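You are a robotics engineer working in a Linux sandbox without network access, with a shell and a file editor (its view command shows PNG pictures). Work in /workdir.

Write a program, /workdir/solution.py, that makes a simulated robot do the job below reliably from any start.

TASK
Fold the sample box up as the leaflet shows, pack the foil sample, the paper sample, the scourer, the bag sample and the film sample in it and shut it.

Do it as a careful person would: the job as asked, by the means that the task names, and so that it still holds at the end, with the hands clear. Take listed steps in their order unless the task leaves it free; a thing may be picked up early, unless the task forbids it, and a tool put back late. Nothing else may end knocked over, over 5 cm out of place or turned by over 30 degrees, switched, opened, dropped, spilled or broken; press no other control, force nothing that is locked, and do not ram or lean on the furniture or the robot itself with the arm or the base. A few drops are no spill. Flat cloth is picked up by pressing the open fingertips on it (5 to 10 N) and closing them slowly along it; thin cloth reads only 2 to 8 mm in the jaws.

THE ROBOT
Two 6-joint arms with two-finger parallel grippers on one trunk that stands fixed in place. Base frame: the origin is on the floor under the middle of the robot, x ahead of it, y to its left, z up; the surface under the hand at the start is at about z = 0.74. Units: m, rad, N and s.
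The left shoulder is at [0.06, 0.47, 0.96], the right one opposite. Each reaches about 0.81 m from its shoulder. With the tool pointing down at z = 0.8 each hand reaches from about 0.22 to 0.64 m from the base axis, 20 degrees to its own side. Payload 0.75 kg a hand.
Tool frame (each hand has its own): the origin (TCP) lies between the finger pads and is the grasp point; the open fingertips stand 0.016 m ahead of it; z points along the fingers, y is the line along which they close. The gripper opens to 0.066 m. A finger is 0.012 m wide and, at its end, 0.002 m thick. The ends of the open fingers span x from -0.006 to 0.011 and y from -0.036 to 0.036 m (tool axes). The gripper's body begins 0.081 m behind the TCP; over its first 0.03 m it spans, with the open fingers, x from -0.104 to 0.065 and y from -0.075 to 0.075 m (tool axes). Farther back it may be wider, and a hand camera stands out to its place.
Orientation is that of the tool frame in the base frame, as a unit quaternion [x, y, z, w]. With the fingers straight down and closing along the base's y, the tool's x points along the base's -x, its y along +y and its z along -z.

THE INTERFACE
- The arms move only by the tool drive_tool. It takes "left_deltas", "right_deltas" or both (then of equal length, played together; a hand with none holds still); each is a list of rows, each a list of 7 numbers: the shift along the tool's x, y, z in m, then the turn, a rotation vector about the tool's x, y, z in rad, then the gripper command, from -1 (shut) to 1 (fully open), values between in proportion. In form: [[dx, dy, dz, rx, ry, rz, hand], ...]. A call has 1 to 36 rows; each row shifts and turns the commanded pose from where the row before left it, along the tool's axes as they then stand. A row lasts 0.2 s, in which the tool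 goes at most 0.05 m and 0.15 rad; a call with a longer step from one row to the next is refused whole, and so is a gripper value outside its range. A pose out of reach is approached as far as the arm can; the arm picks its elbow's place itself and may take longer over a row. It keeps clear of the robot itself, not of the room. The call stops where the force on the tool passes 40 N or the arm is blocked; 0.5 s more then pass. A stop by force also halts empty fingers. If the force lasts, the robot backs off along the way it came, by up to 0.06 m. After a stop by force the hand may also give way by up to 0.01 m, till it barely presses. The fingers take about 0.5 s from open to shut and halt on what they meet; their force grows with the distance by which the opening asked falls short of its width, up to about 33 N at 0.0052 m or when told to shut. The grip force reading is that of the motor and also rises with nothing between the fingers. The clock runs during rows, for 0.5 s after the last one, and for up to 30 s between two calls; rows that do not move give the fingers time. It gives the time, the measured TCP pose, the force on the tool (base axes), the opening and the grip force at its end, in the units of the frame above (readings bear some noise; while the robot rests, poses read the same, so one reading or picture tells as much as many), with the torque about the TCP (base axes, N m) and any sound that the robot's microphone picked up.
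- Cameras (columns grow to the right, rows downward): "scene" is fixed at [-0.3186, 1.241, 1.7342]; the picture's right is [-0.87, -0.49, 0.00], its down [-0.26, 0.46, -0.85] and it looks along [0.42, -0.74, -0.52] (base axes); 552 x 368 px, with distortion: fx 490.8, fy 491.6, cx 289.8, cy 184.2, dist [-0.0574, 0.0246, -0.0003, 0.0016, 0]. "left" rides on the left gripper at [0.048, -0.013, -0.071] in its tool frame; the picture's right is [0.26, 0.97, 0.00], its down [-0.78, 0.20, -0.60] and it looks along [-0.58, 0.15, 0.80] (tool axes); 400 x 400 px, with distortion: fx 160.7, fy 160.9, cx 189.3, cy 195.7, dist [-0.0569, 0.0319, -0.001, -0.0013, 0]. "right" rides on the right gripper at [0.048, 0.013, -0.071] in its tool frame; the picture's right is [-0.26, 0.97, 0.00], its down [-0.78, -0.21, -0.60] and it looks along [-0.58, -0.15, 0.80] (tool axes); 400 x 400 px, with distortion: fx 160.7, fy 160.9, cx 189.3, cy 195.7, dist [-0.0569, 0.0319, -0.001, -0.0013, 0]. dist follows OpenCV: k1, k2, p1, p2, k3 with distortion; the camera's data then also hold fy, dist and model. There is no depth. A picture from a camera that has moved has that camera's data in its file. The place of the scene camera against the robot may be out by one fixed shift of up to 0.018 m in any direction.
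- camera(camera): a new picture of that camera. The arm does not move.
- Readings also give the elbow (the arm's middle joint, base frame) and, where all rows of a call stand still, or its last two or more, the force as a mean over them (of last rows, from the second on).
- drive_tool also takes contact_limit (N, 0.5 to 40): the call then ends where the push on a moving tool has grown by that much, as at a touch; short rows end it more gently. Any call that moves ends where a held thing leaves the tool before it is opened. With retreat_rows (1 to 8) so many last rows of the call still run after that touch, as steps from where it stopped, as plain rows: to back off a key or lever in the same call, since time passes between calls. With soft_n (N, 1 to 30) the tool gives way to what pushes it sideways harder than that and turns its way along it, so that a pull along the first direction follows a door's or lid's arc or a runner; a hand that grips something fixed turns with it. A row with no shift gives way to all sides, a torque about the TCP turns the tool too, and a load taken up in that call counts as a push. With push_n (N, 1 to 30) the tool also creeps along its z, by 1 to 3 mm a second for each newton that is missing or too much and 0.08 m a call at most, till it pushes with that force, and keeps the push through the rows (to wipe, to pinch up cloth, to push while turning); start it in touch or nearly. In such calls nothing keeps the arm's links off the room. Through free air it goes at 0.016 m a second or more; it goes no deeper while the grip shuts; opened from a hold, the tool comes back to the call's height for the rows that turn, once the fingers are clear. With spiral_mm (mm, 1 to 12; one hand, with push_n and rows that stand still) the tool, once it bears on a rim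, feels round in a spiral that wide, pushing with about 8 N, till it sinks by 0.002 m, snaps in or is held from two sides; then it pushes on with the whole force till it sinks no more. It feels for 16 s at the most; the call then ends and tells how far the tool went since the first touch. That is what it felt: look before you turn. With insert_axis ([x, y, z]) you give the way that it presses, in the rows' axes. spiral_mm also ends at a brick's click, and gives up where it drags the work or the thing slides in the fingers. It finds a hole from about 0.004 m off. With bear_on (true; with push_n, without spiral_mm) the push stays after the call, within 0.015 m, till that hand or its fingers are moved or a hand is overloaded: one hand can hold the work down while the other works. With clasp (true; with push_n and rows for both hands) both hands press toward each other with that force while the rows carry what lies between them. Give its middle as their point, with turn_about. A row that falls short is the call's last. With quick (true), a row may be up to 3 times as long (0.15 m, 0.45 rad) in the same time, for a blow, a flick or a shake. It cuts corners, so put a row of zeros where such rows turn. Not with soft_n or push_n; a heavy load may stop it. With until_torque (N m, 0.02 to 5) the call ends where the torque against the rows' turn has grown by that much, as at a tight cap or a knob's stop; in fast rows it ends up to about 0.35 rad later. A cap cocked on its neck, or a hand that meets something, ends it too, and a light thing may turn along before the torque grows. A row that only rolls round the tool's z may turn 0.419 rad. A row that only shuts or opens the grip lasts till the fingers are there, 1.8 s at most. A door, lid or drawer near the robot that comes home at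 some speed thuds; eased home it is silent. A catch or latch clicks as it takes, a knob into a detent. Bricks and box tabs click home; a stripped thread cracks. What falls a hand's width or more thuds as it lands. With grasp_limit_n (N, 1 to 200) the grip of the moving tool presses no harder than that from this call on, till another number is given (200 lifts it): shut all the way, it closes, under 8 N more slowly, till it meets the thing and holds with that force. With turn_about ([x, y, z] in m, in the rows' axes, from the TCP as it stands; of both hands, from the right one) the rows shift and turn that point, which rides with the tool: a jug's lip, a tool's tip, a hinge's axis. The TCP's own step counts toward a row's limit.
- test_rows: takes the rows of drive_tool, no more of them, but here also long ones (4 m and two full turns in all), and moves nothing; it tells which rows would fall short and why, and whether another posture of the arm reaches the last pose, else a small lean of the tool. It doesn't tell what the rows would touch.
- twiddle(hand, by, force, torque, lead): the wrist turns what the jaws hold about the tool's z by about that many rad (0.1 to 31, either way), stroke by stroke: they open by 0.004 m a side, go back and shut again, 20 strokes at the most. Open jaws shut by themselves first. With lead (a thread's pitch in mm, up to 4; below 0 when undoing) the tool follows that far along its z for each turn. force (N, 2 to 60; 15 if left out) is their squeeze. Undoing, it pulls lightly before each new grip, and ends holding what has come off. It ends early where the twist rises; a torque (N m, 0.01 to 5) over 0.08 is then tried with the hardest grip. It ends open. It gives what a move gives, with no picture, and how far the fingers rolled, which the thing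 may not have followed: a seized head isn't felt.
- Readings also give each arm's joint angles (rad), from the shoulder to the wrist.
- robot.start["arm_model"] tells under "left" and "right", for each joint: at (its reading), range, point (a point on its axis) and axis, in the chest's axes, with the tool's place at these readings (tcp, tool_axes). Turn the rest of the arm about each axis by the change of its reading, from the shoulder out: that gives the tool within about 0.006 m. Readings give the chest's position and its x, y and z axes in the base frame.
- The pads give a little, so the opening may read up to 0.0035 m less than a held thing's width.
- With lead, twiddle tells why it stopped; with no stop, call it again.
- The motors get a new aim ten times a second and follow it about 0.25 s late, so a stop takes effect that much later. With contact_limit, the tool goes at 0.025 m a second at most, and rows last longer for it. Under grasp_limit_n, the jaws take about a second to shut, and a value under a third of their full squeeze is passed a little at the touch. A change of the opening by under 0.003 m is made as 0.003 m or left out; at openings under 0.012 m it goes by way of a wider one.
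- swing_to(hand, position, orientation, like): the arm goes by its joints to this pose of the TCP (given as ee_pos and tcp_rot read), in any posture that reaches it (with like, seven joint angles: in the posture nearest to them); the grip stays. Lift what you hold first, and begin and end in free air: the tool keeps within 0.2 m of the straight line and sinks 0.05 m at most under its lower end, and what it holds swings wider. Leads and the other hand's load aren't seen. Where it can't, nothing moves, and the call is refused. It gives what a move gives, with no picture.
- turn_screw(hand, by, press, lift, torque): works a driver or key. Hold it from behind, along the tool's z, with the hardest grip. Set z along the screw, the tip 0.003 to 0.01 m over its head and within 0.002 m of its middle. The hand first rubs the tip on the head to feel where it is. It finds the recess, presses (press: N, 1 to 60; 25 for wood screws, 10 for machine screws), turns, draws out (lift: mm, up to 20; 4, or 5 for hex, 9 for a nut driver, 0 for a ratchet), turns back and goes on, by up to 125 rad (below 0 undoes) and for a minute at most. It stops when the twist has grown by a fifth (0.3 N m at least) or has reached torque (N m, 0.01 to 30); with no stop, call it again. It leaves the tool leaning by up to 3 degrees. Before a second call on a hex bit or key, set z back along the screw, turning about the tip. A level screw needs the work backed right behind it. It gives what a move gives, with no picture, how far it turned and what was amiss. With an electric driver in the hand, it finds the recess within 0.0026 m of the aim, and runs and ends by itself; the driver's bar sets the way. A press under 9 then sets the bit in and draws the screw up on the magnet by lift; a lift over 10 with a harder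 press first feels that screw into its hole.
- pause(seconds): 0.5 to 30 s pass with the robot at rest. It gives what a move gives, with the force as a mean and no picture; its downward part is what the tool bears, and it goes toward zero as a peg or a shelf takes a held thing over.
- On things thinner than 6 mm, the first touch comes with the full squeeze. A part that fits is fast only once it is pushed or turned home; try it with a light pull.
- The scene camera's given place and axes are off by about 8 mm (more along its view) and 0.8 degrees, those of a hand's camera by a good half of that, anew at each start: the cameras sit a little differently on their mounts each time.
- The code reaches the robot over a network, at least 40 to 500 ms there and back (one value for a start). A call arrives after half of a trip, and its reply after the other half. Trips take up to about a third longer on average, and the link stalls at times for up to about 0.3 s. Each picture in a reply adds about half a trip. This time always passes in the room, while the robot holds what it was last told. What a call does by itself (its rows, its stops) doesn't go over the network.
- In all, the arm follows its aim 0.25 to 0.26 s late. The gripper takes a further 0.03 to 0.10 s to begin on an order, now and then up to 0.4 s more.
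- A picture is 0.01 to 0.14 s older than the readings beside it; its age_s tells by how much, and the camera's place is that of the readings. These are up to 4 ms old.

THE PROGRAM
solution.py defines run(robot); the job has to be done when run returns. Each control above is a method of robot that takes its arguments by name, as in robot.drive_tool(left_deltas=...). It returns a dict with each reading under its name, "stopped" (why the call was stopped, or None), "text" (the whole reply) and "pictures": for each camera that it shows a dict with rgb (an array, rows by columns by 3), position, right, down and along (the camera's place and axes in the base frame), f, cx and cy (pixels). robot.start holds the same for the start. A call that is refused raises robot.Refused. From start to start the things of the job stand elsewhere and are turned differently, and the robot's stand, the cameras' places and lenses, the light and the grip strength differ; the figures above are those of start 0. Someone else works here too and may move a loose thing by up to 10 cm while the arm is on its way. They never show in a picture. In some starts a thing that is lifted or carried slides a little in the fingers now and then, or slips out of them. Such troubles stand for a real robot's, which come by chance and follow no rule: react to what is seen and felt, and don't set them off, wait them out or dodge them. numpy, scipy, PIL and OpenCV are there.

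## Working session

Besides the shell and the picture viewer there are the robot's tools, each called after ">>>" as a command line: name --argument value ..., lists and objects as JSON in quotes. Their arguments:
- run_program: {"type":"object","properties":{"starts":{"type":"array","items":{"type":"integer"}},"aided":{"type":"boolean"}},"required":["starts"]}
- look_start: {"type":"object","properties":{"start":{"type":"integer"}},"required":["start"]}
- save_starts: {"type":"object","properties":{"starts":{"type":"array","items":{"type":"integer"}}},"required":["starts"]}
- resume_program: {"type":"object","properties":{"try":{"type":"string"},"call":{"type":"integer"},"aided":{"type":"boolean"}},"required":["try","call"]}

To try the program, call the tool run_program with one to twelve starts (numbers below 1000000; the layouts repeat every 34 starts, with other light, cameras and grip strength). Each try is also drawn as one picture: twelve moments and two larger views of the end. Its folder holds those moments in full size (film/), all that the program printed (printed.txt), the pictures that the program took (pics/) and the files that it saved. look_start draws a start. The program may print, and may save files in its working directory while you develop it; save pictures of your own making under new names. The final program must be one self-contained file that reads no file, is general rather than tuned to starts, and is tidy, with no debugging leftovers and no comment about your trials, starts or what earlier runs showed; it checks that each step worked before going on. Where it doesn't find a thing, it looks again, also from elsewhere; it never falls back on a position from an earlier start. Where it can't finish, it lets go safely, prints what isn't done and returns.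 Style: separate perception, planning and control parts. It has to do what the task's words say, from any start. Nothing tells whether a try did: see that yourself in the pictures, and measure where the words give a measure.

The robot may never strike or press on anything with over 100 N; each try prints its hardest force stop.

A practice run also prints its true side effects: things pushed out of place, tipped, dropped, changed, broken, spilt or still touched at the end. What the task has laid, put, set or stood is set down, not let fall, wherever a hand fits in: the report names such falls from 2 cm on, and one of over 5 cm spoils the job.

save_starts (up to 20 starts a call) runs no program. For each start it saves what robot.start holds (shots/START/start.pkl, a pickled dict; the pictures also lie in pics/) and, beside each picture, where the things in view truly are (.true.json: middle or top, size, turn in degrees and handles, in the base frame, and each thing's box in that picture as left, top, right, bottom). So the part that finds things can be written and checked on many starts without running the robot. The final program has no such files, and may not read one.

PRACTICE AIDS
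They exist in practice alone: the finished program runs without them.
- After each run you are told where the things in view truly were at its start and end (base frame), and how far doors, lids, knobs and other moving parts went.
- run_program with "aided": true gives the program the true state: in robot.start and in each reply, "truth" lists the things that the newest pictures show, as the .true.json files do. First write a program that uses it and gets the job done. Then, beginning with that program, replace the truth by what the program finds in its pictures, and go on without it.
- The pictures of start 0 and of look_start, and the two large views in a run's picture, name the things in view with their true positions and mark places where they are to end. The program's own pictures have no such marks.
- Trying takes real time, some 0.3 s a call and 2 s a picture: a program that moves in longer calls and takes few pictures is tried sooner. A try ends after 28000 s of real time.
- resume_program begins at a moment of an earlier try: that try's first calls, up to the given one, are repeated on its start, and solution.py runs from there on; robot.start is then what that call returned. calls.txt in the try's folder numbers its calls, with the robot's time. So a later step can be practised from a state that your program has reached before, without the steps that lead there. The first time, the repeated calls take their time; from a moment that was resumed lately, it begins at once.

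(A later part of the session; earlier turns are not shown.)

```bash
cd /workdir; cat src/e_moves.py src/e_moves2.py
```

```text
# ------------------------------------------------------------------------------------------------------
# Moves on the box
# ------------------------------------------------------------------------------------------------------

Hold = namedtuple("Hold", "spot azimuth lean spin force gap")


def hold_down(arm, box, hold):
    """Presses the fingertips on the card so that the box stays put while the other hand works."""
    rotation = aim(hold.azimuth, hold.lean, hold.spin)
    high, low = (fingertip_at(box.pose, (*hold.spot, z), rotation, lowest_edge(rotation)) for z in (110, CARD))
    arm.swing(high)
    arm.move(low, gap=hold.gap, step=25)
    arm.stay(press=hold.force)


def drag(box, place, spots):
    """Slides the box to a place with each arm's open fingertips pressed on its spot."""
    def at(part, spot, z=CARD):
        return fingertip_at(on_table(*(box.place + (place - box.place) * part)), (*spot, z), DOWN)

    for arm, spot in spots.items():
        arm.swing(at(0, spot, 90))
        arm.opening = OPEN
    move_together({arm: [at(0, spot)] for arm, spot in spots.items()})
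    for arm in spots:
        arm.push = -10 * UP
    move_together({arm: [arm.goal] for arm in spots})
    routes = {arm: [shift(*(arm.pose - arm.goal)[:2, 3]) @ at(part, spot) for part in (0.25, 0.5, 0.75, 1)]
              for arm, spot in spots.items()}
    move_together(routes, step=12, turn=0.04)
    for _ in range(2):
        lags = {arm: (route[-1] - arm.pose)[:2, 3] for arm, route in routes.items()}
        if max(np.linalg.norm(lag) for lag in lags.values()) > 4:
            move_together({arm: [shift(*np.clip(lag, -10, 10)) @ arm.goal] for arm, lag in lags.items()}, step=8)
    for arm in spots:
        arm.restart()
    move_together({arm: [arm.goal, shift(z=2) @ arm.goal, shift(z=90) @ arm.goal] for arm in spots})


def lift(arm, box, name, along, flip, top, inset=None, squeeze=8):
    """Breaks the crease of a flat panel: one finger presses beside the crease, the other levers up the edge."""
    panel, width = PANELS[name], panel_width(name)
    inset = OPEN - 2 - width if inset is None else inset
    span = inset + width
    wide, tight, level = span + 2, span - 14, -2.8

    def at(z, tilt, gap=span):
        return straddle(box.pose, panel.outward, (panel.hinge - inset, along, z), tilt, gap, flip, -1)

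    arm.swing(at(100, level, wide))
    arm.opening = wide
    arm.descend(*(at(z, level, wide) for z in (20, 9, CARD)))
    arm.stay(press=22)
    arm.follow([(at(CARD, level), tight)], wait=4, grasp_limit_n=0.65 * squeeze)
    for _ in range(2):
        if arm.reading("grasp_force") < 2.5:
            arm.stay(wait=2)
    for tilts in ([-1, 1, 3, 5, 7.5, 10, 12.5, 15], range(18, 31, 3), range(33, top + 1, 3)):
        arm.follow([(at(CARD + 2 * sin(max(tilt, 0)), tilt), tight) for tilt in tilts], grasp_limit_n=squeeze)
        if arm.gap < tight + 2:
            break
    arm.follow([(at(z, tilts[-1]), gap) for z, gap in ((6, tight), (10, tight), (14, OPEN), (20, OPEN), (30, OPEN))], press=0)
    arm.move(at(90, 0))


class Scoop:
    """Poses for turning a panel over with the outer finger of the open hand, and the first part of that move."""

    def __init__(self, arm, box, name, along, flip, lean=0):
        self.arm, self.box, self.name, self.along, self.flip, self.lean = arm, box, name, along, flip, lean
        self.panel, self.width = PANELS[name], panel_width(name)

    def at(self, out, up, tilt=-5):
        point = (self.panel.hinge + out, self.along, up)
        return straddle(self.box.pose, self.panel.outward, point, tilt, OPEN, self.flip, 1, self.lean)

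    def around(self, angle, radius):
        return self.at(radius * cos(angle), radius * sin(angle) + CARD / 2)

    def angle(self):
        """The panel's angle, from where the finger is."""
        out, _, up = self.arm.fingertip(self.box.pose @ frame(rot("z", self.panel.outward)), self.flip)
        arm = np.array([out - self.panel.hinge, up - CARD / 2])
        return bearing(arm) + np.degrees(2.5 / np.linalg.norm(arm))

    def get_behind(self, height):
        self.arm.swing(self.at(self.width + 8, 90))
        self.arm.opening = OPEN
        self.arm.descend(self.at(self.width + 8, max(25, height + 15)), self.at(self.width + 8, height))

    def start(self):
        """Slides the finger under the raised edge and takes the panel up to 60 degrees."""
        now, width = self.box.angles[self.name], self.width
        low = np.clip(width * sin(now) - 13, 2, 0.54 * width)
        self.get_behind(low)
        self.arm.move(*(self.at(width * cos(angle) - 5, np.clip(width * sin(angle) - 13, low, 0.54 * width))
                        for angle in (now, 25, 35, 45, 60) if angle >= now), step=8)
        self.arm.correct(0.6)


def overfold(arm, box, name, along, flip, top, lean=0):
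    """Turns a lifted panel far over, so that it springs back to about upright."""
    scoop = Scoop(arm, box, name, along, flip, lean)
    size = scoop.width / 55.4
    scoop.start()
    arm.move(*(scoop.at(out * size, up * size) for out, up in ((0, 32), (-20, 37), (-33, 30))), step=15)
    for _ in range(4):
        if scoop.angle() < top - 2.5:
            arm.correct()
            arm.move(scoop.around(top - 3, 44 * size), step=10)
    arm.relax()
    arm.move(scoop.at(-22 * size, 42 * size), scoop.at(8, 44 * size), scoop.at(14, 95), step=25)


def crease_flap(arm, box, top):
    """Turns the lifted flap only just past upright: it has to keep its spring to hold the lid shut."""
    scoop = Scoop(arm, box, "flap", 0, -1)
    scoop.start()
    arm.move(scoop.at(2, 32), scoop.around(top - 4, 36), step=12)
    for _ in range(2):
        if scoop.angle() < top - 4:
            arm.correct()
            arm.move(arm.goal, step=10)
    arm.relax()
    arm.move(scoop.at(10, 40), scoop.at(34, 44), scoop.at(38, 95), step=25)


def ear_direction(name, angle):
    """The direction in which an ear of an upright side points."""
    return np.array([-ENDS[name.split()[0]] * sin(angle), np.sign(PANELS[name].outward) * cos(angle), 0])


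def ear_root(name):
    return np.array([ENDS[name.split()[0]] * 109, np.sign(PANELS[name].outward) * 85.6, 0])


def twist_ear(arm, box, name, top=162):
    """Pinches an ear from above and turns it far inward, so that it springs back to square."""
    now, depth = box.angles[name], 39
    outward = depth * cos(box.angles[PANELS[name].parent]) * np.sign(ear_root(name)) * [1, 0, 0]

    def at(angle, z, flip, offset=0):
        along = ear_direction(name, max(angle, -15))
        x, fingers = flip * (cos(12) * along + sin(12) * UP), sin(12) * along - cos(12) * UP
        point = ear_root(name) + offset + 42 * ear_direction(name, angle) + z * UP
        return fingertip_at(box.pose, point, np.array([x, np.cross(fingers, x), fingers]).T)

    def room(flip):
        postures = [arm.joints_for(at(angle, depth, flip)) for angle in np.linspace(now, top, 20)]
        if any(q is None for q in postures):
            return -1
        return Linkage.LIMITS[1, 5] - np.abs(np.unwrap([q[5] for q in postures])).max()

    def turn(first, last):
        angles = np.linspace(first, last, int(abs(last - first) / 7.5) + 2)[1:]
        arm.move(*(at(angle, depth, flip) for angle in angles), turn=0.14)

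    flip = 1 if room(1) > 0.1 else -1
    arm.swing(at(now, 100, flip, outward))
    arm.opening = 40
    arm.descend(at(now, 62, flip, outward), at(now, depth, flip, outward))
    arm.stay(gap=0, wait=3, grasp_limit_n=30)
    for first, last in ((now, 120), (120, top)):
        turn(first, last)
        arm.correct(0.5)
    turn(top, 90)
    arm.relax()
    arm.stay(gap=30, wait=2)
    arm.move(at(90, 100, flip))


def push_ear(arm, box, name, top=160):
    """Pushes a back ear that stands a little proud further in with the shut fingers."""
    rotation = aim(90 - 48 * ENDS[name.split()[0]], 36)

    def at(angle, z=38):
        point = ear_root(name) + 42 * ear_direction(name, angle) + 5 * ear_direction(name, angle - 90) + z * UP
        return fingertip_at(box.pose, point, rotation)

    arm.swing(at(55, 100))
    arm.move(at(55, 55), gap=0)
    arm.correct()
    arm.move(*map(at, (55, 80, 100, 120, 140, top - 5)), step=15)
    for _ in range(2):
        arm.correct()
        arm.move(at(top), step=10)
    arm.relax()
    arm.move(*map(at, (140, 110, 80, 62)), at(62, 100))


def front_slope(box):
    """The inner wall's angle to the table."""
    return sum(box.angles[name] for name in ("front wall", "wall top", "inner wall"))


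def turn_inner_wall(arm, box):
    """Turns the lifted inner wall over to beyond upright."""
    scoop, now = Scoop(arm, box, "inner wall", 0, 1), front_slope(box)
    width, at = scoop.width, scoop.at
    low = max(width * sin(now) - 11, 2)
    scoop.get_behind(low)
    arm.move(at(width * cos(now) - 8, low),
             *(at(width * cos(angle) - 10, max(low, width * sin(angle) - 9)) for angle in range(25, 66, 10) if angle > now),
             at(-2, 38, 5), at(-14, 35, 14), at(-24, 28, 14), step=8)
    arm.relax()
    arm.move(at(-10, 40, 5), at(20, 40), at(28, 95), step=25)


def hoist_front_wall(arm, box, top=58):
    """Pinches the standing inner wall and pulls it up and over, which breaks the front wall's crease."""
    now, slope = box.angles["front wall"], front_slope(box)

    def at(wall, inner, out=32):
        y, z = np.array([89, CARD / 2]) + 62 * polar(wall) + out * polar(inner)
        return straddle(box.pose, 90, (y, 0, z), inner - 90, -1, 1, -1)

    arm.swing(shift(z=20) @ at(now, slope, 76))
    arm.move(at(now, slope, 76), at(now, slope, 38), gap=44)
    arm.correct()
    arm.follow([(at(now, slope), 0)], wait=5, grasp_limit_n=12)
    arm.move(*(at(wall, slope + 0.8 * (wall - now)) for wall in np.linspace(now, top, 6)[1:]), step=15)
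    arm.follow([(at(top / 2, slope + top / 2 - now), gap) for gap in (0, OPEN)], wait=2)
    arm.move(at(0.4 * top, slope + 0.4 * top - now, 76))


def roll_front_wall(arm, box, along=-55):
    """Stands the front wall up with one finger behind it, and shuts the jaws to roll the inner wall down inside."""
    now = box.angles["front wall"]

    def at(y, z, tilt=-12, gap=OPEN):
        return straddle(box.pose, 90, (y, along, z), tilt, gap, 1, 1)

    def behind(angle, press):
        y, z = np.array([89, CARD / 2]) + 63 * polar(angle) + CARD / 2 * polar(angle - 90)
        return y - 11 * min(0.21, cos(angle) / sin(angle)) - press, max(z - 11, 2)

    def jaws(angle, height, crease=(89, 63.5), squeeze=0, out=0):
        span = np.array([90.5, height]) - (crease - 45 * polar(angle) + CARD / 2 * polar(angle + 90))
        gap = np.linalg.norm(span)
        return at(91.5 + out, height, min(bearing(span), 3), gap), max(gap - squeeze, 0)

    y, z = behind(now, -12)
    arm.swing(at(y + 18, 105))
    arm.move(at(y + 18, 95), at(y + 14, z + 30), at(y, z), gap=OPEN)
    arm.correct()
    arm.move(*(at(*behind(angle, press), tilt) for angle, press, tilt in
               ((now, 3, -12), (35, 5, -12), (48, 6, -16), (60, 7, -26), (72, 7, -38)) if angle >= now), step=8)
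    for _ in range(3):
        arm.correct()
        arm.move(at(96, 53, -50), step=6)
        if arm.fingertip(box.pose, 1)[1] < 99:
            break
    arm.follow([jaws(angle, z, out=5) for angle, z in ((-38, 53), (-28, 51), (-18, 48), (-8, 43))], press=4, grasp_limit_n=60)
    arm.correct()
    arm.follow([jaws(0, 37, out=5), jaws(10, 30, out=4), jaws(20, 23, out=3), jaws(28, 17, (88, 63), out=3)])
    arm.correct(0.6)
    arm.follow([jaws(35, 13, (87.5, 63), 0, 2), jaws(42, 13, (87, 62.5), 2, 2), jaws(50, 13, (86.5, 62), 3, 1)], wait=1)
    arm.follow([jaws(57, 13, (86, 61.5), 4), jaws(65, 13, (85, 60.5), 5), jaws(72, 13, (84, 59.5), 6),
                jaws(80, 13, (83, 58), 8), jaws(90, 13, (82.3, 57), 10)], wait=4)


def latch_front_wall(pincher, presser, box):
    """With the rolled wall pinched by one hand, presses its top with the other. Tells whether the tabs clicked."""
    rotation = aim(86, 80)

    def at(z):
        return fingertip_at(box.pose, (-69, 94, z), rotation, TIP_EDGES[1])

    presser.swing(shift(-20, -50, 30) @ at(100))
    presser.opening = 0
    presser.descend(at(85), at(70), at(64))
    pincher.stay(gap=9, press=6, wait=3, grasp_limit_n=200)
    clicked = pincher.link.heard("click")
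    for force in (8, 14, 20, 25, 30):
        if not clicked:
            presser.follow([(at(60), 0)], press=force, wait=2)
            clicked = presser.link.heard("click")
    for _ in range(3):
        if not clicked:
            pincher.follow([(shift(z=-2) @ pincher.goal, 9)], press=10, wait=2)
            clicked = pincher.link.heard("click")
    pincher.stay(gap=20, press=0, wait=3)
    presser.follow([(shift(z=20) @ presser.goal, 0)], press=0, wait=2)
    presser.move(shift(0, -50, 80) @ presser.goal)
    pincher.rise(100)
    return clicked


def lid_point(angle, out, up=0.0):
    """y and z of a point on the lid, `out` from its crease, with the back wall raised first and then the lid turned."""
    return np.array([-89, CARD / 2]) + 55 * polar(180 - min(angle, 90)) + out * polar(180 - angle) + up * polar(90 - angle)


def hoist_back_wall(arm, box, top=62):
    """Pinches the near wing and pulls the lid up by it, which breaks the back wall's crease."""
    now = box.angles["back wall"]

    def at(angle, up=28):
        return box.pose @ frame(aim(90, 15 + 11 * angle / top - angle, 180), (-104.4, *lid_point(angle, 52, up)))

    arm.swing(at(now, 110))
    arm.opening = 36
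    arm.descend(at(now, 72), at(now, 50), at(now, 31))
    arm.correct()
    arm.follow([(at(now), 0)], wait=7, grasp_limit_n=12)
    for angles in np.split(np.linspace(now, top, 7)[1:], 2):
        arm.move(*map(at, angles), step=25)
        arm.correct(0.6)
    arm.relax()
    arm.move(at(0.68 * top), at(0.35 * top))
    arm.stay(gap=36, wait=2)
    arm.move(at(0.35 * top, 110))


def shut_lid(tucker, raiser, box):
    """One hand raises the lid from behind and lowers it; the other steadies the box, then tucks the flap in."""
    def lid(angle):
        y, z = lid_point(angle, np.interp(angle, [10, 40, 95], [138, 115, 60]), -CARD)
        gap = np.interp(angle, [40, 85], [0, OPEN])
        tilt = min(56, np.degrees(np.arccos(np.clip((y + 91.5) / 67, -1, 1)))) if angle > 90 else 56
        return straddle(box.pose, 90, (y, 0, z), tilt, gap, 1, 1), gap

    def finger(y, z):
        return fingertip_at(box.pose, (0, y, z), aim(-85, 72))

    def flap(angle, out):
        return finger(*lid_point(155, 168) + out * polar(25 - angle) + 4 * polar(115 - angle))

    tucker.swing(finger(100, 110))
    tucker.opening = 0
    tucker.descend(finger(78, 85), finger(78, 72), finger(78, 63))
    tucker.follow([(finger(78, 62), 0)], press=12)

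    first = box.angles["back wall"] - 8
    under = lid(first)[0]
    raiser.swing(shift(0, -90, 100) @ under)
    raiser.move(shift(0, -70, 20) @ under, under, gap=0)
    raiser.follow([lid(angle) for angle in np.linspace(first, 90, 17)[1:]])
    raiser.follow([lid(angle) for angle in range(95, 141, 5)])
    raiser.correct()
    raiser.follow([lid(angle) for angle in np.linspace(140, 155, 5)[1:]])

    tucker.follow([(finger(78, 64), 0)], press=0)
    tucker.move(finger(100, 72), finger(132, 84), finger(128, 125), flap(25, 36))
    tucker.correct()
    tucker.move(*(flap(angle, 31) for angle in (50, 65, 80, 92, 105)), step=10)
    tucker.correct(0.7)
    move_together({tucker: [finger(73, 90), finger(74, 80), finger(76, 71)],
                   raiser: [lid(angle)[0] for angle in (161, 166, 171)]}, step=6)
    tucker.move(finger(110, 78))

    raiser.follow([lid(angle) for angle in (173, 176, 179)])
    raiser.follow([lid(180)], press=8, wait=2)
    raiser.follow([lid(178)], press=0)
    raiser.move(shift(0, -20, 70) @ lid(180)[0])
    tucker.rise(60)


# ------------------------------------------------------------------------------------------------------
# Moves with a sample
# ------------------------------------------------------------------------------------------------------

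SAMPLE_SQUEEZE = 8.0


def pick_up(arm, kind, pose, height):
    """From just over a sample: comes down, takes it lightly and lifts it."""
    arm.correct()
    arm.descend(shift(z=22) @ pose, shift(z=8) @ pose, pose)
    arm.stay(gap=0, wait=6, grasp_limit_n=SAMPLE_SQUEEZE)
    if not kind.width - 9 < arm.gap < kind.width + 8:
        raise Trouble(f"the jaws missed the {kind.name}")
    arm.carrying = True
    arm.move(shift(z=12) @ pose, step=6)
    arm.relax()
    arm.move(above(arm, pose, height), step=20)
    if arm.gap < kind.width - 9:
        raise Slipped(f"the {kind.name} has slipped out")


def set_down(arm, kind, pose):
    """From over its place: lowers the sample until it lies, lets go and lifts the hand."""
    arm.move(shift(z=min(arm.goal[2, 3] - pose[2, 3], 72)) @ pose, step=20)
    arm.correct()
    arm.descend(shift(z=30) @ pose, shift(z=12) @ pose, shift(z=0.5) @ pose)
    arm.carrying = False
    arm.stay(gap=kind.width + 6, wait=3)
    arm.move(shift(z=25) @ pose, step=10)
    arm.relax()
    arm.move(shift(z=70) @ pose, above(arm, pose, 120))
```

```bash
cd /workdir; cat src/f_job.py src/z_dev.py; cat dev/lib.py
```

```text
# ======================================================================================================
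# The job
# ======================================================================================================

# The box is worked on at two places: near the robot for its far side, and further out for all the rest.
FAR_STATION, MAIN_STATION = np.array([335.0, 25.0, 0.0]), np.array([420.0, 30.0, -3.0])
PARKED = {"left": frame(aim(-30, 10), (360, 330, 980)), "right": frame(aim(30, 10), (360, -330, 980))}

# Tool poses (x, y, height, azimuth, lean, spin) over the flat blank that differ enough to show each joint's error.
CALIBRATION_POSES = {
    "left": [(370, 80, 270, 0, 0, 0), (300, -60, 200, -90, 30, 180), (360, 230, 300, -60, 60, -165),
             (460, 220, 140, -90, 45, -150), (310, 110, 170, -135, 60, -165), (310, 60, 200, -150, 60, -15),
             (390, 160, 110, -120, 60, 0), (320, 220, 110, -75, 30, 30), (440, 30, 170, 0, 60, 135),
             (460, 70, 110, -15, 45, 180)],
    "right": [(370, -80, 270, 0, 0, 0), (340, -90, 300, 150, 60, 180), (410, -250, 140, 90, 60, -135),
              (340, -250, 140, 45, 15, 90), (300, 10, 140, 90, 45, 90), (380, -230, 110, 90, 60, 105),
              (320, -10, 110, 120, 60, 15), (450, -150, 110, 150, 15, -15), (400, -60, 170, -30, 45, 165),
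              (460, -190, 300, 0, 45, -105)]}

# Spots on the table that a hand looks down on to find samples: first the usual ones, then the others.
SURVEY_SPOTS = {"left": ([(450, 240), (450, 390)], [(560, 310), (330, 310), (420, 90)]),
                "right": ([(450, -310), (450, -450), (450, -570)], [(560, -400), (330, -400), (420, -170), (400, -40)])}
SURVEY_AREAS = {"left": (220, 790, -60, 520), "right": (220, 790, -700, 120)}

# Views of the box: (x, y) in its frame, the tool's distance, azimuth, lean and spin.
BOX_VIEWS = {"left": [(0, 60, 240, -40, 15, 40), (20, 60, 220, -70, 25, 0)],
             "right": [(0, -120, 240, 40, 15, -40), (20, -160, 220, 70, 20, 0)]}

SidePlan = namedtuple("SidePlan", "station flip lift_at top sweep_at lean front_hold back_hold")
SIDE_PLANS = {
    "far": SidePlan(FAR_STATION, 1, 62, 39, 55, -20, Hold((-30, -45), 90, 26, 0, 20, 50), Hold((-30, 45), -90, 26, 0, 14, 50)),
    "near": SidePlan(MAIN_STATION, -1, -55, 36, -50, 10, Hold((45, -30), 85, 30, 0, 20, 44), Hold((50, 45), -85, 28, 0, 14, 40))}
FRONT_HOLD = Hold((0, -55), 90, 28, 180, 20, 4)
LID_HOLD = Hold((0, -120), -80, 36, 90, 20, 2)
FLOOR_HOLDS = {"far": Hold((-50, 5), -70, 30, 90, 20, 2), "near": Hold((20, 5), -80, 30, 90, 20, 2)}
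LIFTED = 10.5               # a panel raised by this angle has room for a finger under its edge


class Job:
    """The steps of the job, each repeated until a look shows that it has worked."""

    def __init__(self, robot):
        link = Link(robot)
        self.arms = {hand: Arm(hand, link) for hand in HANDS}
        self.left, self.right = self.arms.values()
        self.roles = dict.fromkeys(HANDS, "working")      # or "parked", or the Hold that it keeps
        self.table_hues = dict.fromkeys(HANDS)
        self.surveys = {}
        self.box = Box((400, 10, 0))
        self.lying = {}                                   # places of the samples on the table
        self.packed = {}                                  # poses, in the box frame, of those in the box
        self.latched = False

    def steps(self):
        yield "find the blank and calibrate the arms", self.calibrate_arms
        yield "find the samples", self.find_samples
        yield "clear a space to work in", self.clear_space
        for end in ENDS:
            yield f"place the blank for its {end} side", lambda end=end: self.place_box(SIDE_PLANS[end].station)
            yield f"fold up the {end} side", lambda end=end: self.fold_side(end)
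            yield f"fold in the {end} ears", lambda end=end: self.fold_ears(end)
        yield "raise the front wall", self.raise_front_wall
        yield "roll the inner wall over and latch it", self.latch_inner_wall
        yield "fold in the wings", self.fold_wings
        yield "fold in the flap", self.fold_flap
        yield "raise the back wall", self.raise_back_wall
        for kind in KINDS:
            yield f"pack the {kind.name}", lambda kind=kind: self.pack(kind)
        yield "shut the lid", self.shut

    def until(self, done, action, tries=4, loose=None):
        """Repeats an action until it has had its effect. After a mishap the hands back off and look afresh."""
        reason = "it did not take"
        for _ in range(tries):
            if done():
                return
            try:
                action()
            except Trouble as trouble:
                reason = str(trouble)
                print("Backing off:", reason)
                self.back_off()
                if loose is not None:
                    self.overview(loose)
        if not done():
            raise Trouble(reason)

    # ---- who does what

    def other(self, arm):
        return self.right if arm is self.left else self.left

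    def free(self, arm):
        """Ends an arm's hold, if it has one, so that it can work."""
        if isinstance(self.roles[arm.hand], Hold):
            arm.rise(100)
        self.roles[arm.hand] = "working"
        return arm

    def park(self, arm):
        if self.roles[arm.hand] != "parked":
            self.free(arm).swing(PARKED[arm.hand])
            self.roles[arm.hand] = "parked"

    def alone(self, arm):
        """An arm, with the other one out of its way."""
        self.park(self.other(arm))
        return self.free(arm)

    def helped(self, arm, hold):
        """An arm, with the other one holding the box down for it."""
        helper = self.other(arm)
        if self.roles[helper.hand] != hold:
            self.park(arm)
            hold_down(self.free(helper), self.box, hold)
            self.roles[helper.hand] = hold
        return self.free(arm)

    def back_off(self):
        """Lets go of the card and takes both hands up and away."""
        for arm in self.arms.values():
            if self.roles[arm.hand] != "parked":
                self.roles[arm.hand] = "working"
                arm.restart()
                arm.stay(gap=min(OPEN, arm.gap + 14), wait=2)
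                arm.rise(max(5.0, TABLE + 150 - arm.goal[2, 3]))
        for arm in self.arms.values():
            self.park(arm)

    # ---- looking

    def view(self, arm):
        return arm.photograph(self.table_hues[arm.hand])[0]

    def box_views(self, arm):
        views = []
        for x, y, height, *orientation in BOX_VIEWS[arm.hand]:
            arm.swing(self.box.pose @ view_pose((x, y, 0), aim(*orientation), height))
            views.append(self.view(arm))
        return views

    def update_box(self, views, loose):
        box, _ = track_box(views, self.box, loose)
        if box_agreement(views, box) < 0.85:
            searched, _ = track_box(views, search_box(views, self.box, 120, 30), loose)
            box = max(box, searched, key=lambda box: box_agreement(views, box))
            if box_agreement(views, box) < 0.7:
                raise Trouble("the box does not look as it should")
        self.box = box

    def look(self, arm, loose=None, expected=None):
        """Measures the box's place, and the creases in `loose` within their ranges."""
        self.box = self.box.changed(angles=expected)
        self.update_box(self.box_views(arm), loose or {})

    def overview(self, loose):
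        views = [view for arm in self.arms.values() for view in self.box_views(self.alone(arm))]
        self.update_box(views, loose)

    def calibrate_arms(self):
        """Finds each arm's errors from views of the flat blank. If that is moved meanwhile, the views are retaken."""
        for _ in range(3):
            shots, misfits = [], []
            for hand, poses in CALIBRATION_POSES.items():
                arm, found = self.alone(self.arms[hand]), False
                for x, y, height, *orientation in poses:
                    try:
                        arm.swing(frame(aim(*orientation), (x, y, TABLE + height)))
                    except Trouble:
                        continue
                    if arm.gap < OPEN - 3:
                        arm.stay(gap=OPEN, wait=2)
                    view, q = arm.photograph(self.table_hues[hand])
                    guess = self.box if found else search_box([view], self.box, 130, 42)
                    edges = match_blank(view, guess)
                    if edges is not None:
                        self.table_hues[hand], found = view.table_hue, True
                        shots.append((arm, q, view, edges))
                        self.box, misfits = calibrate(shots, guess)
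            good = [shot for shot, misfit in zip(shots, misfits) if misfit < 1]
            if all(sum(shot[0] is arm for shot in good) >= 8 for arm in self.arms.values()):
                self.box, _ = calibrate(good, self.box)
                return
            for arm in self.arms.values():
                arm.errors = np.zeros(18)
        raise Trouble("the views of the blank do not agree")

    def survey(self, arm, spots):
        views = []
        for spot in spots:
            arm.swing(view_pose((*spot, TABLE), aim(0, 8 if spot[0] < 500 else 25, 90 * arm.sign), 280))
            views.append(self.view(arm))
        return views

    def seek(self, kinds):
        """Looks over one side of the table for these samples, from more places if one is missing."""
        arm, views = self.alone(self.arms[kinds[0].hand]), []
        for spots in SURVEY_SPOTS[arm.hand]:
            views += self.survey(arm, spots)
            found = {kind: find_sample(views, kind, SURVEY_AREAS[arm.hand]) for kind in kinds}
            if all(place is not None for place in found.values()):
                self.surveys[arm.hand] = views
                self.lying.update({kind.name: place for kind, place in found.items()})
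                return
        raise Trouble("cannot find the " + " or the ".join(kind.name for kind in kinds if found[kind] is None))

    def find_samples(self):
        for hand in reversed(HANDS):
            kinds = [kind for kind in KINDS if kind.hand == hand]
            self.until(lambda: kinds[0].name in self.lying, lambda: self.seek(kinds), 2)

    def spot(self, arm, kind):
        """Looks for a sample from where the hand is. Tells whether it still lies about where it did."""
        known = self.lying[kind.name]
        place = find_sample([self.view(arm)], kind, known[[0, 0, 1, 1]] + [-120, 120, -120, 120])
        if place is None:
            self.seek([kind])
            return False
        place[2] = known[2] + wrap(place[2] - known[2], 180)
        self.lying[kind.name] = place
        return np.linalg.norm(place[:2] - known[:2]) < 15 and abs(place[2] - known[2]) < 12

    # ---- carrying samples

    def sample_obstacles(self, without):
        return [sample_obstacle(kind, kind.pose(self.lying[kind.name]) if kind.name in self.lying
                                else self.box.pose @ self.packed[kind.name]) for kind in KINDS if kind is not without]

    def plan(self, kind, targets, rough):
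        obstacles = FURNITURE + box_obstacles(self.box) + self.sample_obstacles(kind)
        return plan_carry(self.arms[kind.hand], kind, kind.pose(self.lying[kind.name]), targets, obstacles, rough)

    def carry(self, kind, plan, height):
        """Takes a sample to the plan's target. Tells whether it did; if the sample has moved, it doesn't."""
        arm = self.alone(self.arms[kind.hand])

        def take():
            return kind.pose(self.lying[kind.name]) @ plan.grip.take

        arm.swing(above(arm, take(), 120))
        arm.move(arm.goal, gap=opening_for(kind))
        if not self.spot(arm, kind):
            return False
        arm.move(above(arm, take(), 42))
        if not self.spot(arm, kind):
            return False
        pick_up(arm, kind, take(), height)
        self.view(arm)
        arm.glide(above(arm, plan.target @ plan.grip.held, height))
        self.view(arm)
        set_down(arm, kind, plan.target @ plan.grip.held)
        return True

    def set_aside(self, kind, barred):
        """Moves a sample to a free place within easy reach."""
        arm = self.arms[kind.hand]
        places = parking_places(arm, kind, self.lying[kind.name], self.sample_obstacles(kind), barred,
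                                lambda points: shows_bare_table(self.surveys[kind.hand], points))
        plan = self.plan(kind, [kind.pose(place) for place in places], True)
        if plan is None:
            raise Trouble(f"there is no way to take the {kind.name}")
        if self.carry(kind, plan, 45):
            self.lying[kind.name] = np.r_[plan.target[:2, 3], bearing(plan.target[:2, 0])]
            self.spot(arm, kind)

    def clear_space(self):
        barred = keep_out([self.box.place, FAR_STATION, MAIN_STATION])
        for kind in reversed(KINDS):
            self.until(lambda: clearances(footprint(kind, self.lying[kind.name]), barred).min() > 0,
                       lambda: self.set_aside(kind, barred), 5)

    def pack(self, kind):
        def action():
            arm = self.alone(self.arms[kind.hand])
            x, y, base = kind.slot
            targets = [self.box.pose @ frame(rot("z", yaw), (x, y, base + kind.height / 2)) for yaw in (90, -90)]
            plan = self.plan(kind, targets, False)
            if plan is None:
                self.set_aside(kind, keep_out([self.box.place] * 2))
            elif self.carry(kind, plan, 95 if arm is self.left else 145):
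                self.view(arm)
                self.packed[kind.name] = inverse(self.box.pose) @ plan.target
                del self.lying[kind.name]

        self.until(lambda: kind.name in self.packed, action, 6)

    # ---- folding

    def place_box(self, station):
        def easy_spot(arm, spots):
            def poses(spot):
                return [fingertip_at(on_table(*place), (*spot, CARD), DOWN) for place in (self.box.place, station)]

            return min(spots, key=lambda spot: max(max(arm.stretch(pose) - 535, 290 - pose[0, 3], 0) for pose in poses(spot)))

        def action():
            spots = {self.left: easy_spot(self.left, [(x, y) for y in range(30, 166, 15) for x in (-20, 20, -50, 50)]),
                     self.right: easy_spot(self.right, [(x, y) for y in (-210, -240, -180, -270) for x in (0, 30, -30, 60, -60)])}
            for arm in spots:
                self.free(arm)
            drag(self.box, station, spots)
            self.box = self.box.changed(station)
            self.look(self.alone(self.left))

        self.look(self.alone(self.left))
        self.until(lambda: (np.abs(self.box.place - station) < [12, 14, 4]).all(), action, loose={})

    def fold_side(self, end):
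        plan, side = SIDE_PLANS[end], f"{end} side"
        ears = [f"{end} front ear", f"{end} back ear"]
        loose = {side: (0, 110), **dict.fromkeys(ears, (-60, 20))}

        def action():
            if self.box.angles[side] < LIFTED:
                lift(self.alone(self.left), self.box, side, plan.lift_at, plan.flip, plan.top)
                self.look(self.left, {side: (0, 44)}, {side: 16})
            else:
                overfold(self.helped(self.left, plan.front_hold), self.box, side, plan.sweep_at, plan.flip, 163, plan.lean)
                self.look(self.left, loose, {side: 86, **dict.fromkeys(ears, -25)})

        self.until(lambda: self.box.angles[side] > 76, action, 7, loose)

    def fold_ears(self, end):
        plan = SIDE_PLANS[end]
        for arm, ear, hold in ((self.left, f"{end} front ear", plan.front_hold), (self.right, f"{end} back ear", plan.back_hold)):
            def action():
                twist_ear(self.helped(arm, hold), self.box, ear)
                self.look(arm, {}, {ear: 85})

            self.until(lambda: self.box.angles[ear] > 70, action, loose={ear: (-60, 110)})

    def raise_front_wall(self):
        loose = {"inner wall": (0, 90), "front wall": (0, 50)}

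        def action():
            if front_slope(self.box) < LIFTED:
                lift(self.alone(self.left), self.box, "inner wall", 0, 1, 45, inset=3, squeeze=9)
                self.look(self.left, {"inner wall": (0, 44)}, {"inner wall": 16})
            elif front_slope(self.box) < 42:
                turn_inner_wall(self.helped(self.left, FRONT_HOLD), self.box)
                self.look(self.left, {"inner wall": (0, 90)}, {"inner wall": 57})
            else:
                hoist_front_wall(self.helped(self.left, FRONT_HOLD), self.box)
                self.look(self.left, {"front wall": (0, 50), "inner wall": (30, 90)}, {"front wall": 20})

        self.until(lambda: self.box.angles["front wall"] > 14, action, 9, loose)

    def latch_inner_wall(self):
        def action():
            roll_front_wall(self.helped(self.left, FRONT_HOLD), self.box)
            self.latched = latch_front_wall(self.left, self.free(self.right), self.box)
            self.look(self.alone(self.left), {}, {"front wall": 90, "wall top": 90, "inner wall": 90})

        self.until(lambda: self.latched, action, 1)

    def fold_lid_panel(self, name, along, flip, turn, least):
        def action():
            arm = self.helped(self.right, LID_HOLD)
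            if self.box.angles[name] < LIFTED:
                lift(arm, self.box, name, along, flip, 33)
                self.look(arm, {name: (0, 44)}, {name: 14})
            else:
                turn(arm)
                self.look(arm, {name: (0, 120)}, {name: least + 12})

        self.until(lambda: self.box.angles[name] > least, action, 7, {name: (0, 120)})

    def fold_wings(self):
        for end, sign in reversed(ENDS.items()):
            wing = f"{end} wing"
            self.fold_lid_panel(wing, -245 * sign, sign, lambda arm: overfold(arm, self.box, wing, -245 * sign, sign, 175), 80)

    def fold_flap(self):
        self.fold_lid_panel("flap", 0, -1, lambda arm: crease_flap(arm, self.box, 112), 44)

    def raise_back_wall(self):
        def action():
            hoist_back_wall(self.helped(self.right, FLOOR_HOLDS["near"]), self.box)
            self.look(self.right, {"back wall": (0, 44)}, {"back wall": 18})

        for end in ENDS:
            if self.box.angles[f"{end} back ear"] < 83:
                push_ear(self.helped(self.right, FLOOR_HOLDS[end]), self.box, f"{end} back ear")
        self.until(lambda: self.box.angles["back wall"] > 14, action, loose={"back wall": (0, 60)})

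    def shut(self):
        self.look(self.alone(self.right))
        self.park(self.right)
        shut_lid(self.free(self.left), self.free(self.right), self.box)
        self.look(self.alone(self.right), {"lid": (30, 94)}, {"back wall": 89, "lid": 91, "flap": 88, "far wing": 90, "near wing": 90})
        self.park(self.right)


def run(robot):
    job = Job(robot)
    steps = list(job.steps())
    for number, (name, step) in enumerate(steps):
        try:
            step()
        except Trouble as trouble:
            print(f"Could not {name}: {trouble}.")
            print("Not done:", "; ".join(name for name, _ in steps[number:]))
            job.back_off()
            return
    print("The box is folded, packed and shut.")


# ---------------- dev hooks
import pickle, traceback, sys, io
_out=open('out.txt','w'); _T={}; _log=[]; _n=[0]; _looks=[]; _job=[None]
def P(*a): print(*a,file=_out,flush=True)
_NAMES={n:n.replace('far','left').replace('near','right').replace('wing','lid wing').replace('flap','lid flap') for n in PANELS}
def _note(r):
    for t in r.get('truth',None) or []: _T[t['name'].replace('sample box ','')]={**t,'n':_n[0]}
_call=Link.call
def _logged(self,control,**k):
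    _n[0]+=1
    r=_call(self,control,**k); _note(r)
    _log.append((_n[0],control,k,{a:b for a,b in r.items() if a not in('pictures','truth')},dict(_T)))
    if r.get('stopped') or 'out of reach' in r['text']: P('  #%d STOP'%_n[0],(r['stopped'] or [l for l in r['text'].split('\n') if 'out of reach' in l][0])[:130])
    for l in r['text'].split('\n'):
        if l.startswith('heard'): P('  #%d'%_n[0],l)
    return r
Link.call=_logged
_photo=Arm.photograph
def _photograph(self,table_hue=None):
    v,q=_photo(self,table_hue); v.tag=len(_looks)
    _looks.append(dict(n=_n[0],hand=self.hand,picture=self.link.readings['pictures'][self.hand],camera=v.camera,hue=v.table_hue,q=q,tool=self.true_pose(q),gap=self.gap,truth=dict(_T),box=(_job[0].box.place,_job[0].box.angles),step=_job[0].step,lying=dict(_job[0].lying)))
    return v,q
Arm.photograph=_photograph
def _ab(n): return ''.join(w[0] for w in n.split())+('d' if n=='lid' else '')
def _true_place():
    b=_T.get('sample box'); return None if b is None else np.array([b['centre'][0]*1000,b['centre'][1]*1000,wrap(b['yaw']+180)])
_update=Job.update_box
def _update_box(self,views,loose):
    before=self.box
    for v in views: _looks[v.tag].update(loose=loose,group=views[0].tag)
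    try: _update(self,views,loose)
    finally:
        b=self.box; tp=_true_place(); tr=lambda n:_T.get(_NAMES[n],{}).get('now')
        names=[n for n in PANELS if n in loose or (tr(n) is not None and abs(tr(n)-b.angles[n])>4.5 and _T[_NAMES[n]]['n']>_n[0]-4)]
        P('  #%d t%.0f'%(_n[0],self.left.link.readings['time']),np.round(b.place,1).tolist(),'' if tp is None else 'e(%.0f %.0f %.1f)'%tuple(b.place-tp),'a%.2f'%box_agreement(views,b),' '.join('%s%s=%.0f%s'%('' if n in loose else '~',_ab(n),b.angles[n],'' if tr(n) is None else '/%.0f'%tr(n)) for n in names))
Job.update_box=_update_box
def _wrap_move(name):
    f=globals()[name]
    def g(*a,**k):
        r=f(*a,**k); P('  #%d %s'%(_n[0],name),*[x for x in a if isinstance(x,str)],*[x.name for x in a if isinstance(x,Kind)],'' if r is None else r,*(['g%.1f'%a[0].gap] if name=='pick_up' else [])); return r
    globals()[name]=g
for _name in ('pick_up','latch_front_wall','push_ear'): _wrap_move(_name)
_print=print
def print(*a,**k):
    if 'file' not in k: _print(' !',*[str(x)[:150] for x in a],file=_out,flush=True)
    _print(*a,**k)
class _Pk(pickle.Pickler):
    def persistent_id(s,o):
        if isinstance(o,type) and globals().get(o.__name__) is o and o.__module__==Job.__module__: return o.__name__
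        if o is _job[0].left.link.robot: return 'robot'
def _save(job,k):
    r=job.left.link.readings; keep=r.pop('pictures',None)
    with open('state_%d.pkl'%_n[0],'wb') as f: _Pk(f).dump((job,k,_n[0],_T))
    r['pictures']=keep
def _load(f,robot):
    class U(pickle.Unpickler):
        def persistent_load(s,p): return robot if p=='robot' else globals()[p]
    return U(open(f,'rb')).load()
def run(robot):
    if RESUME:
        job,first,_n[0],T=_load('/workdir/runs/%s/state_%d.pkl'%RESUME,robot); _T.update(T)
    else: job,first=Job(robot),0
    _job[0]=job; _note(robot.start)
    try:
        for k,(name,step) in list(enumerate(job.steps()))[first:]:
            if STOP and STOP in name: break
            job.step=name; P('%d #%d t%.0f %s'%(k,_n[0],job.left.link.readings['time'],name)); step(); _save(job,k+1)
            if k==0: P('  cal',np.round(job.box.place,1),'' if _true_place() is None else np.round(job.box.place-_true_place(),1),*[np.degrees(a.errors[:6]).round(1) for a in job.arms.values()])
            if k==1: P('  ',*['%s%s'%(n[:2],np.round(p-([*np.array(_T[n]['centre'][:2])*1000,_T[n]['yaw']] if n in _T else 0)).astype(int)) for n,p in job.lying.items()])
    except Trouble as e:
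        P('FAILED',e)
        if type(robot).__name__=='Mock': raise
        job.left.link.call('camera',camera='scene')
    except Exception:
        if type(robot).__name__=='Mock': raise
        P(traceback.format_exc()[-900:])
    finally:
        P('end #%d t%.0f'%(_n[0],job.left.link.readings['time']),' '.join('%s=%.0f'%(_ab(n),_T[m]['now']) for n,m in _NAMES.items() if m in _T and 'now' in _T[m]))
        pickle.dump(_log,open('log.pkl','wb')); pickle.dump(_looks,open('looks.pkl','wb'))
import glob,json,pickle,sys,time,os
exec(''.join(open(f).read() for f in sorted(glob.glob('/workdir/src/[a-f]_*.py'))))
np.set_printoptions(precision=2,suppress=True,linewidth=200)
def load(f):
    c=json.load(open(f[:-4]+'.json')); c['rgb']=cv2.imread(f)[:,:,::-1].copy(); return c
def truth0(st):
    T={}
    for c in ('scene','left','right'):
        for t in json.load(open(f'/workdir/shots/{st%34}/pics/000_{c}.true.json'))['things']: T[t['name']]=t
    return T
def true_place(T):
    b=T['sample box']; return np.array([b['centre'][0]*1000,b['centre'][1]*1000,wrap(b['yaw']+180)])
def mount0(h):
    s=1 if h=='left' else -1
    return camera_of(dict(right=[.2563*s,.9666,0],down=[-.7763,.2052*s,-.596],along=[-.576,.1528*s,.803],position=[.0477,-.0126*s,-.0712]))
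def overlay(rgb,pts,k=2,col=(255,0,0)):
    im=cv2.resize(rgb,None,fx=k,fy=k,interpolation=cv2.INTER_CUBIC) if rgb.shape[0]<=400 and k>1 else rgb.copy()
    for p in pts: cv2.circle(im,(int((p[0]+.5)*k),int((p[1]+.5)*k)),1,col,-1)
    return im
def sheet(ims,cols,size=None,out='/workdir/tmp/a.png'):
    ims=[cv2.resize(i,(size,size*i.shape[0]//i.shape[1]),interpolation=cv2.INTER_AREA) if size else i for i in ims]
    H=max(i.shape[0] for i in ims); W=max(i.shape[1] for i in ims); ims=[np.pad(i,((0,H-i.shape[0]),(0,W-i.shape[1]),(0,0))) for i in ims]
    ims+=[0*ims[0]]*(-len(ims)%cols); cv2.imwrite(out,np.vstack([np.hstack(ims[i:i+cols]) for i in range(0,len(ims),cols)])[:,:,::-1])
```

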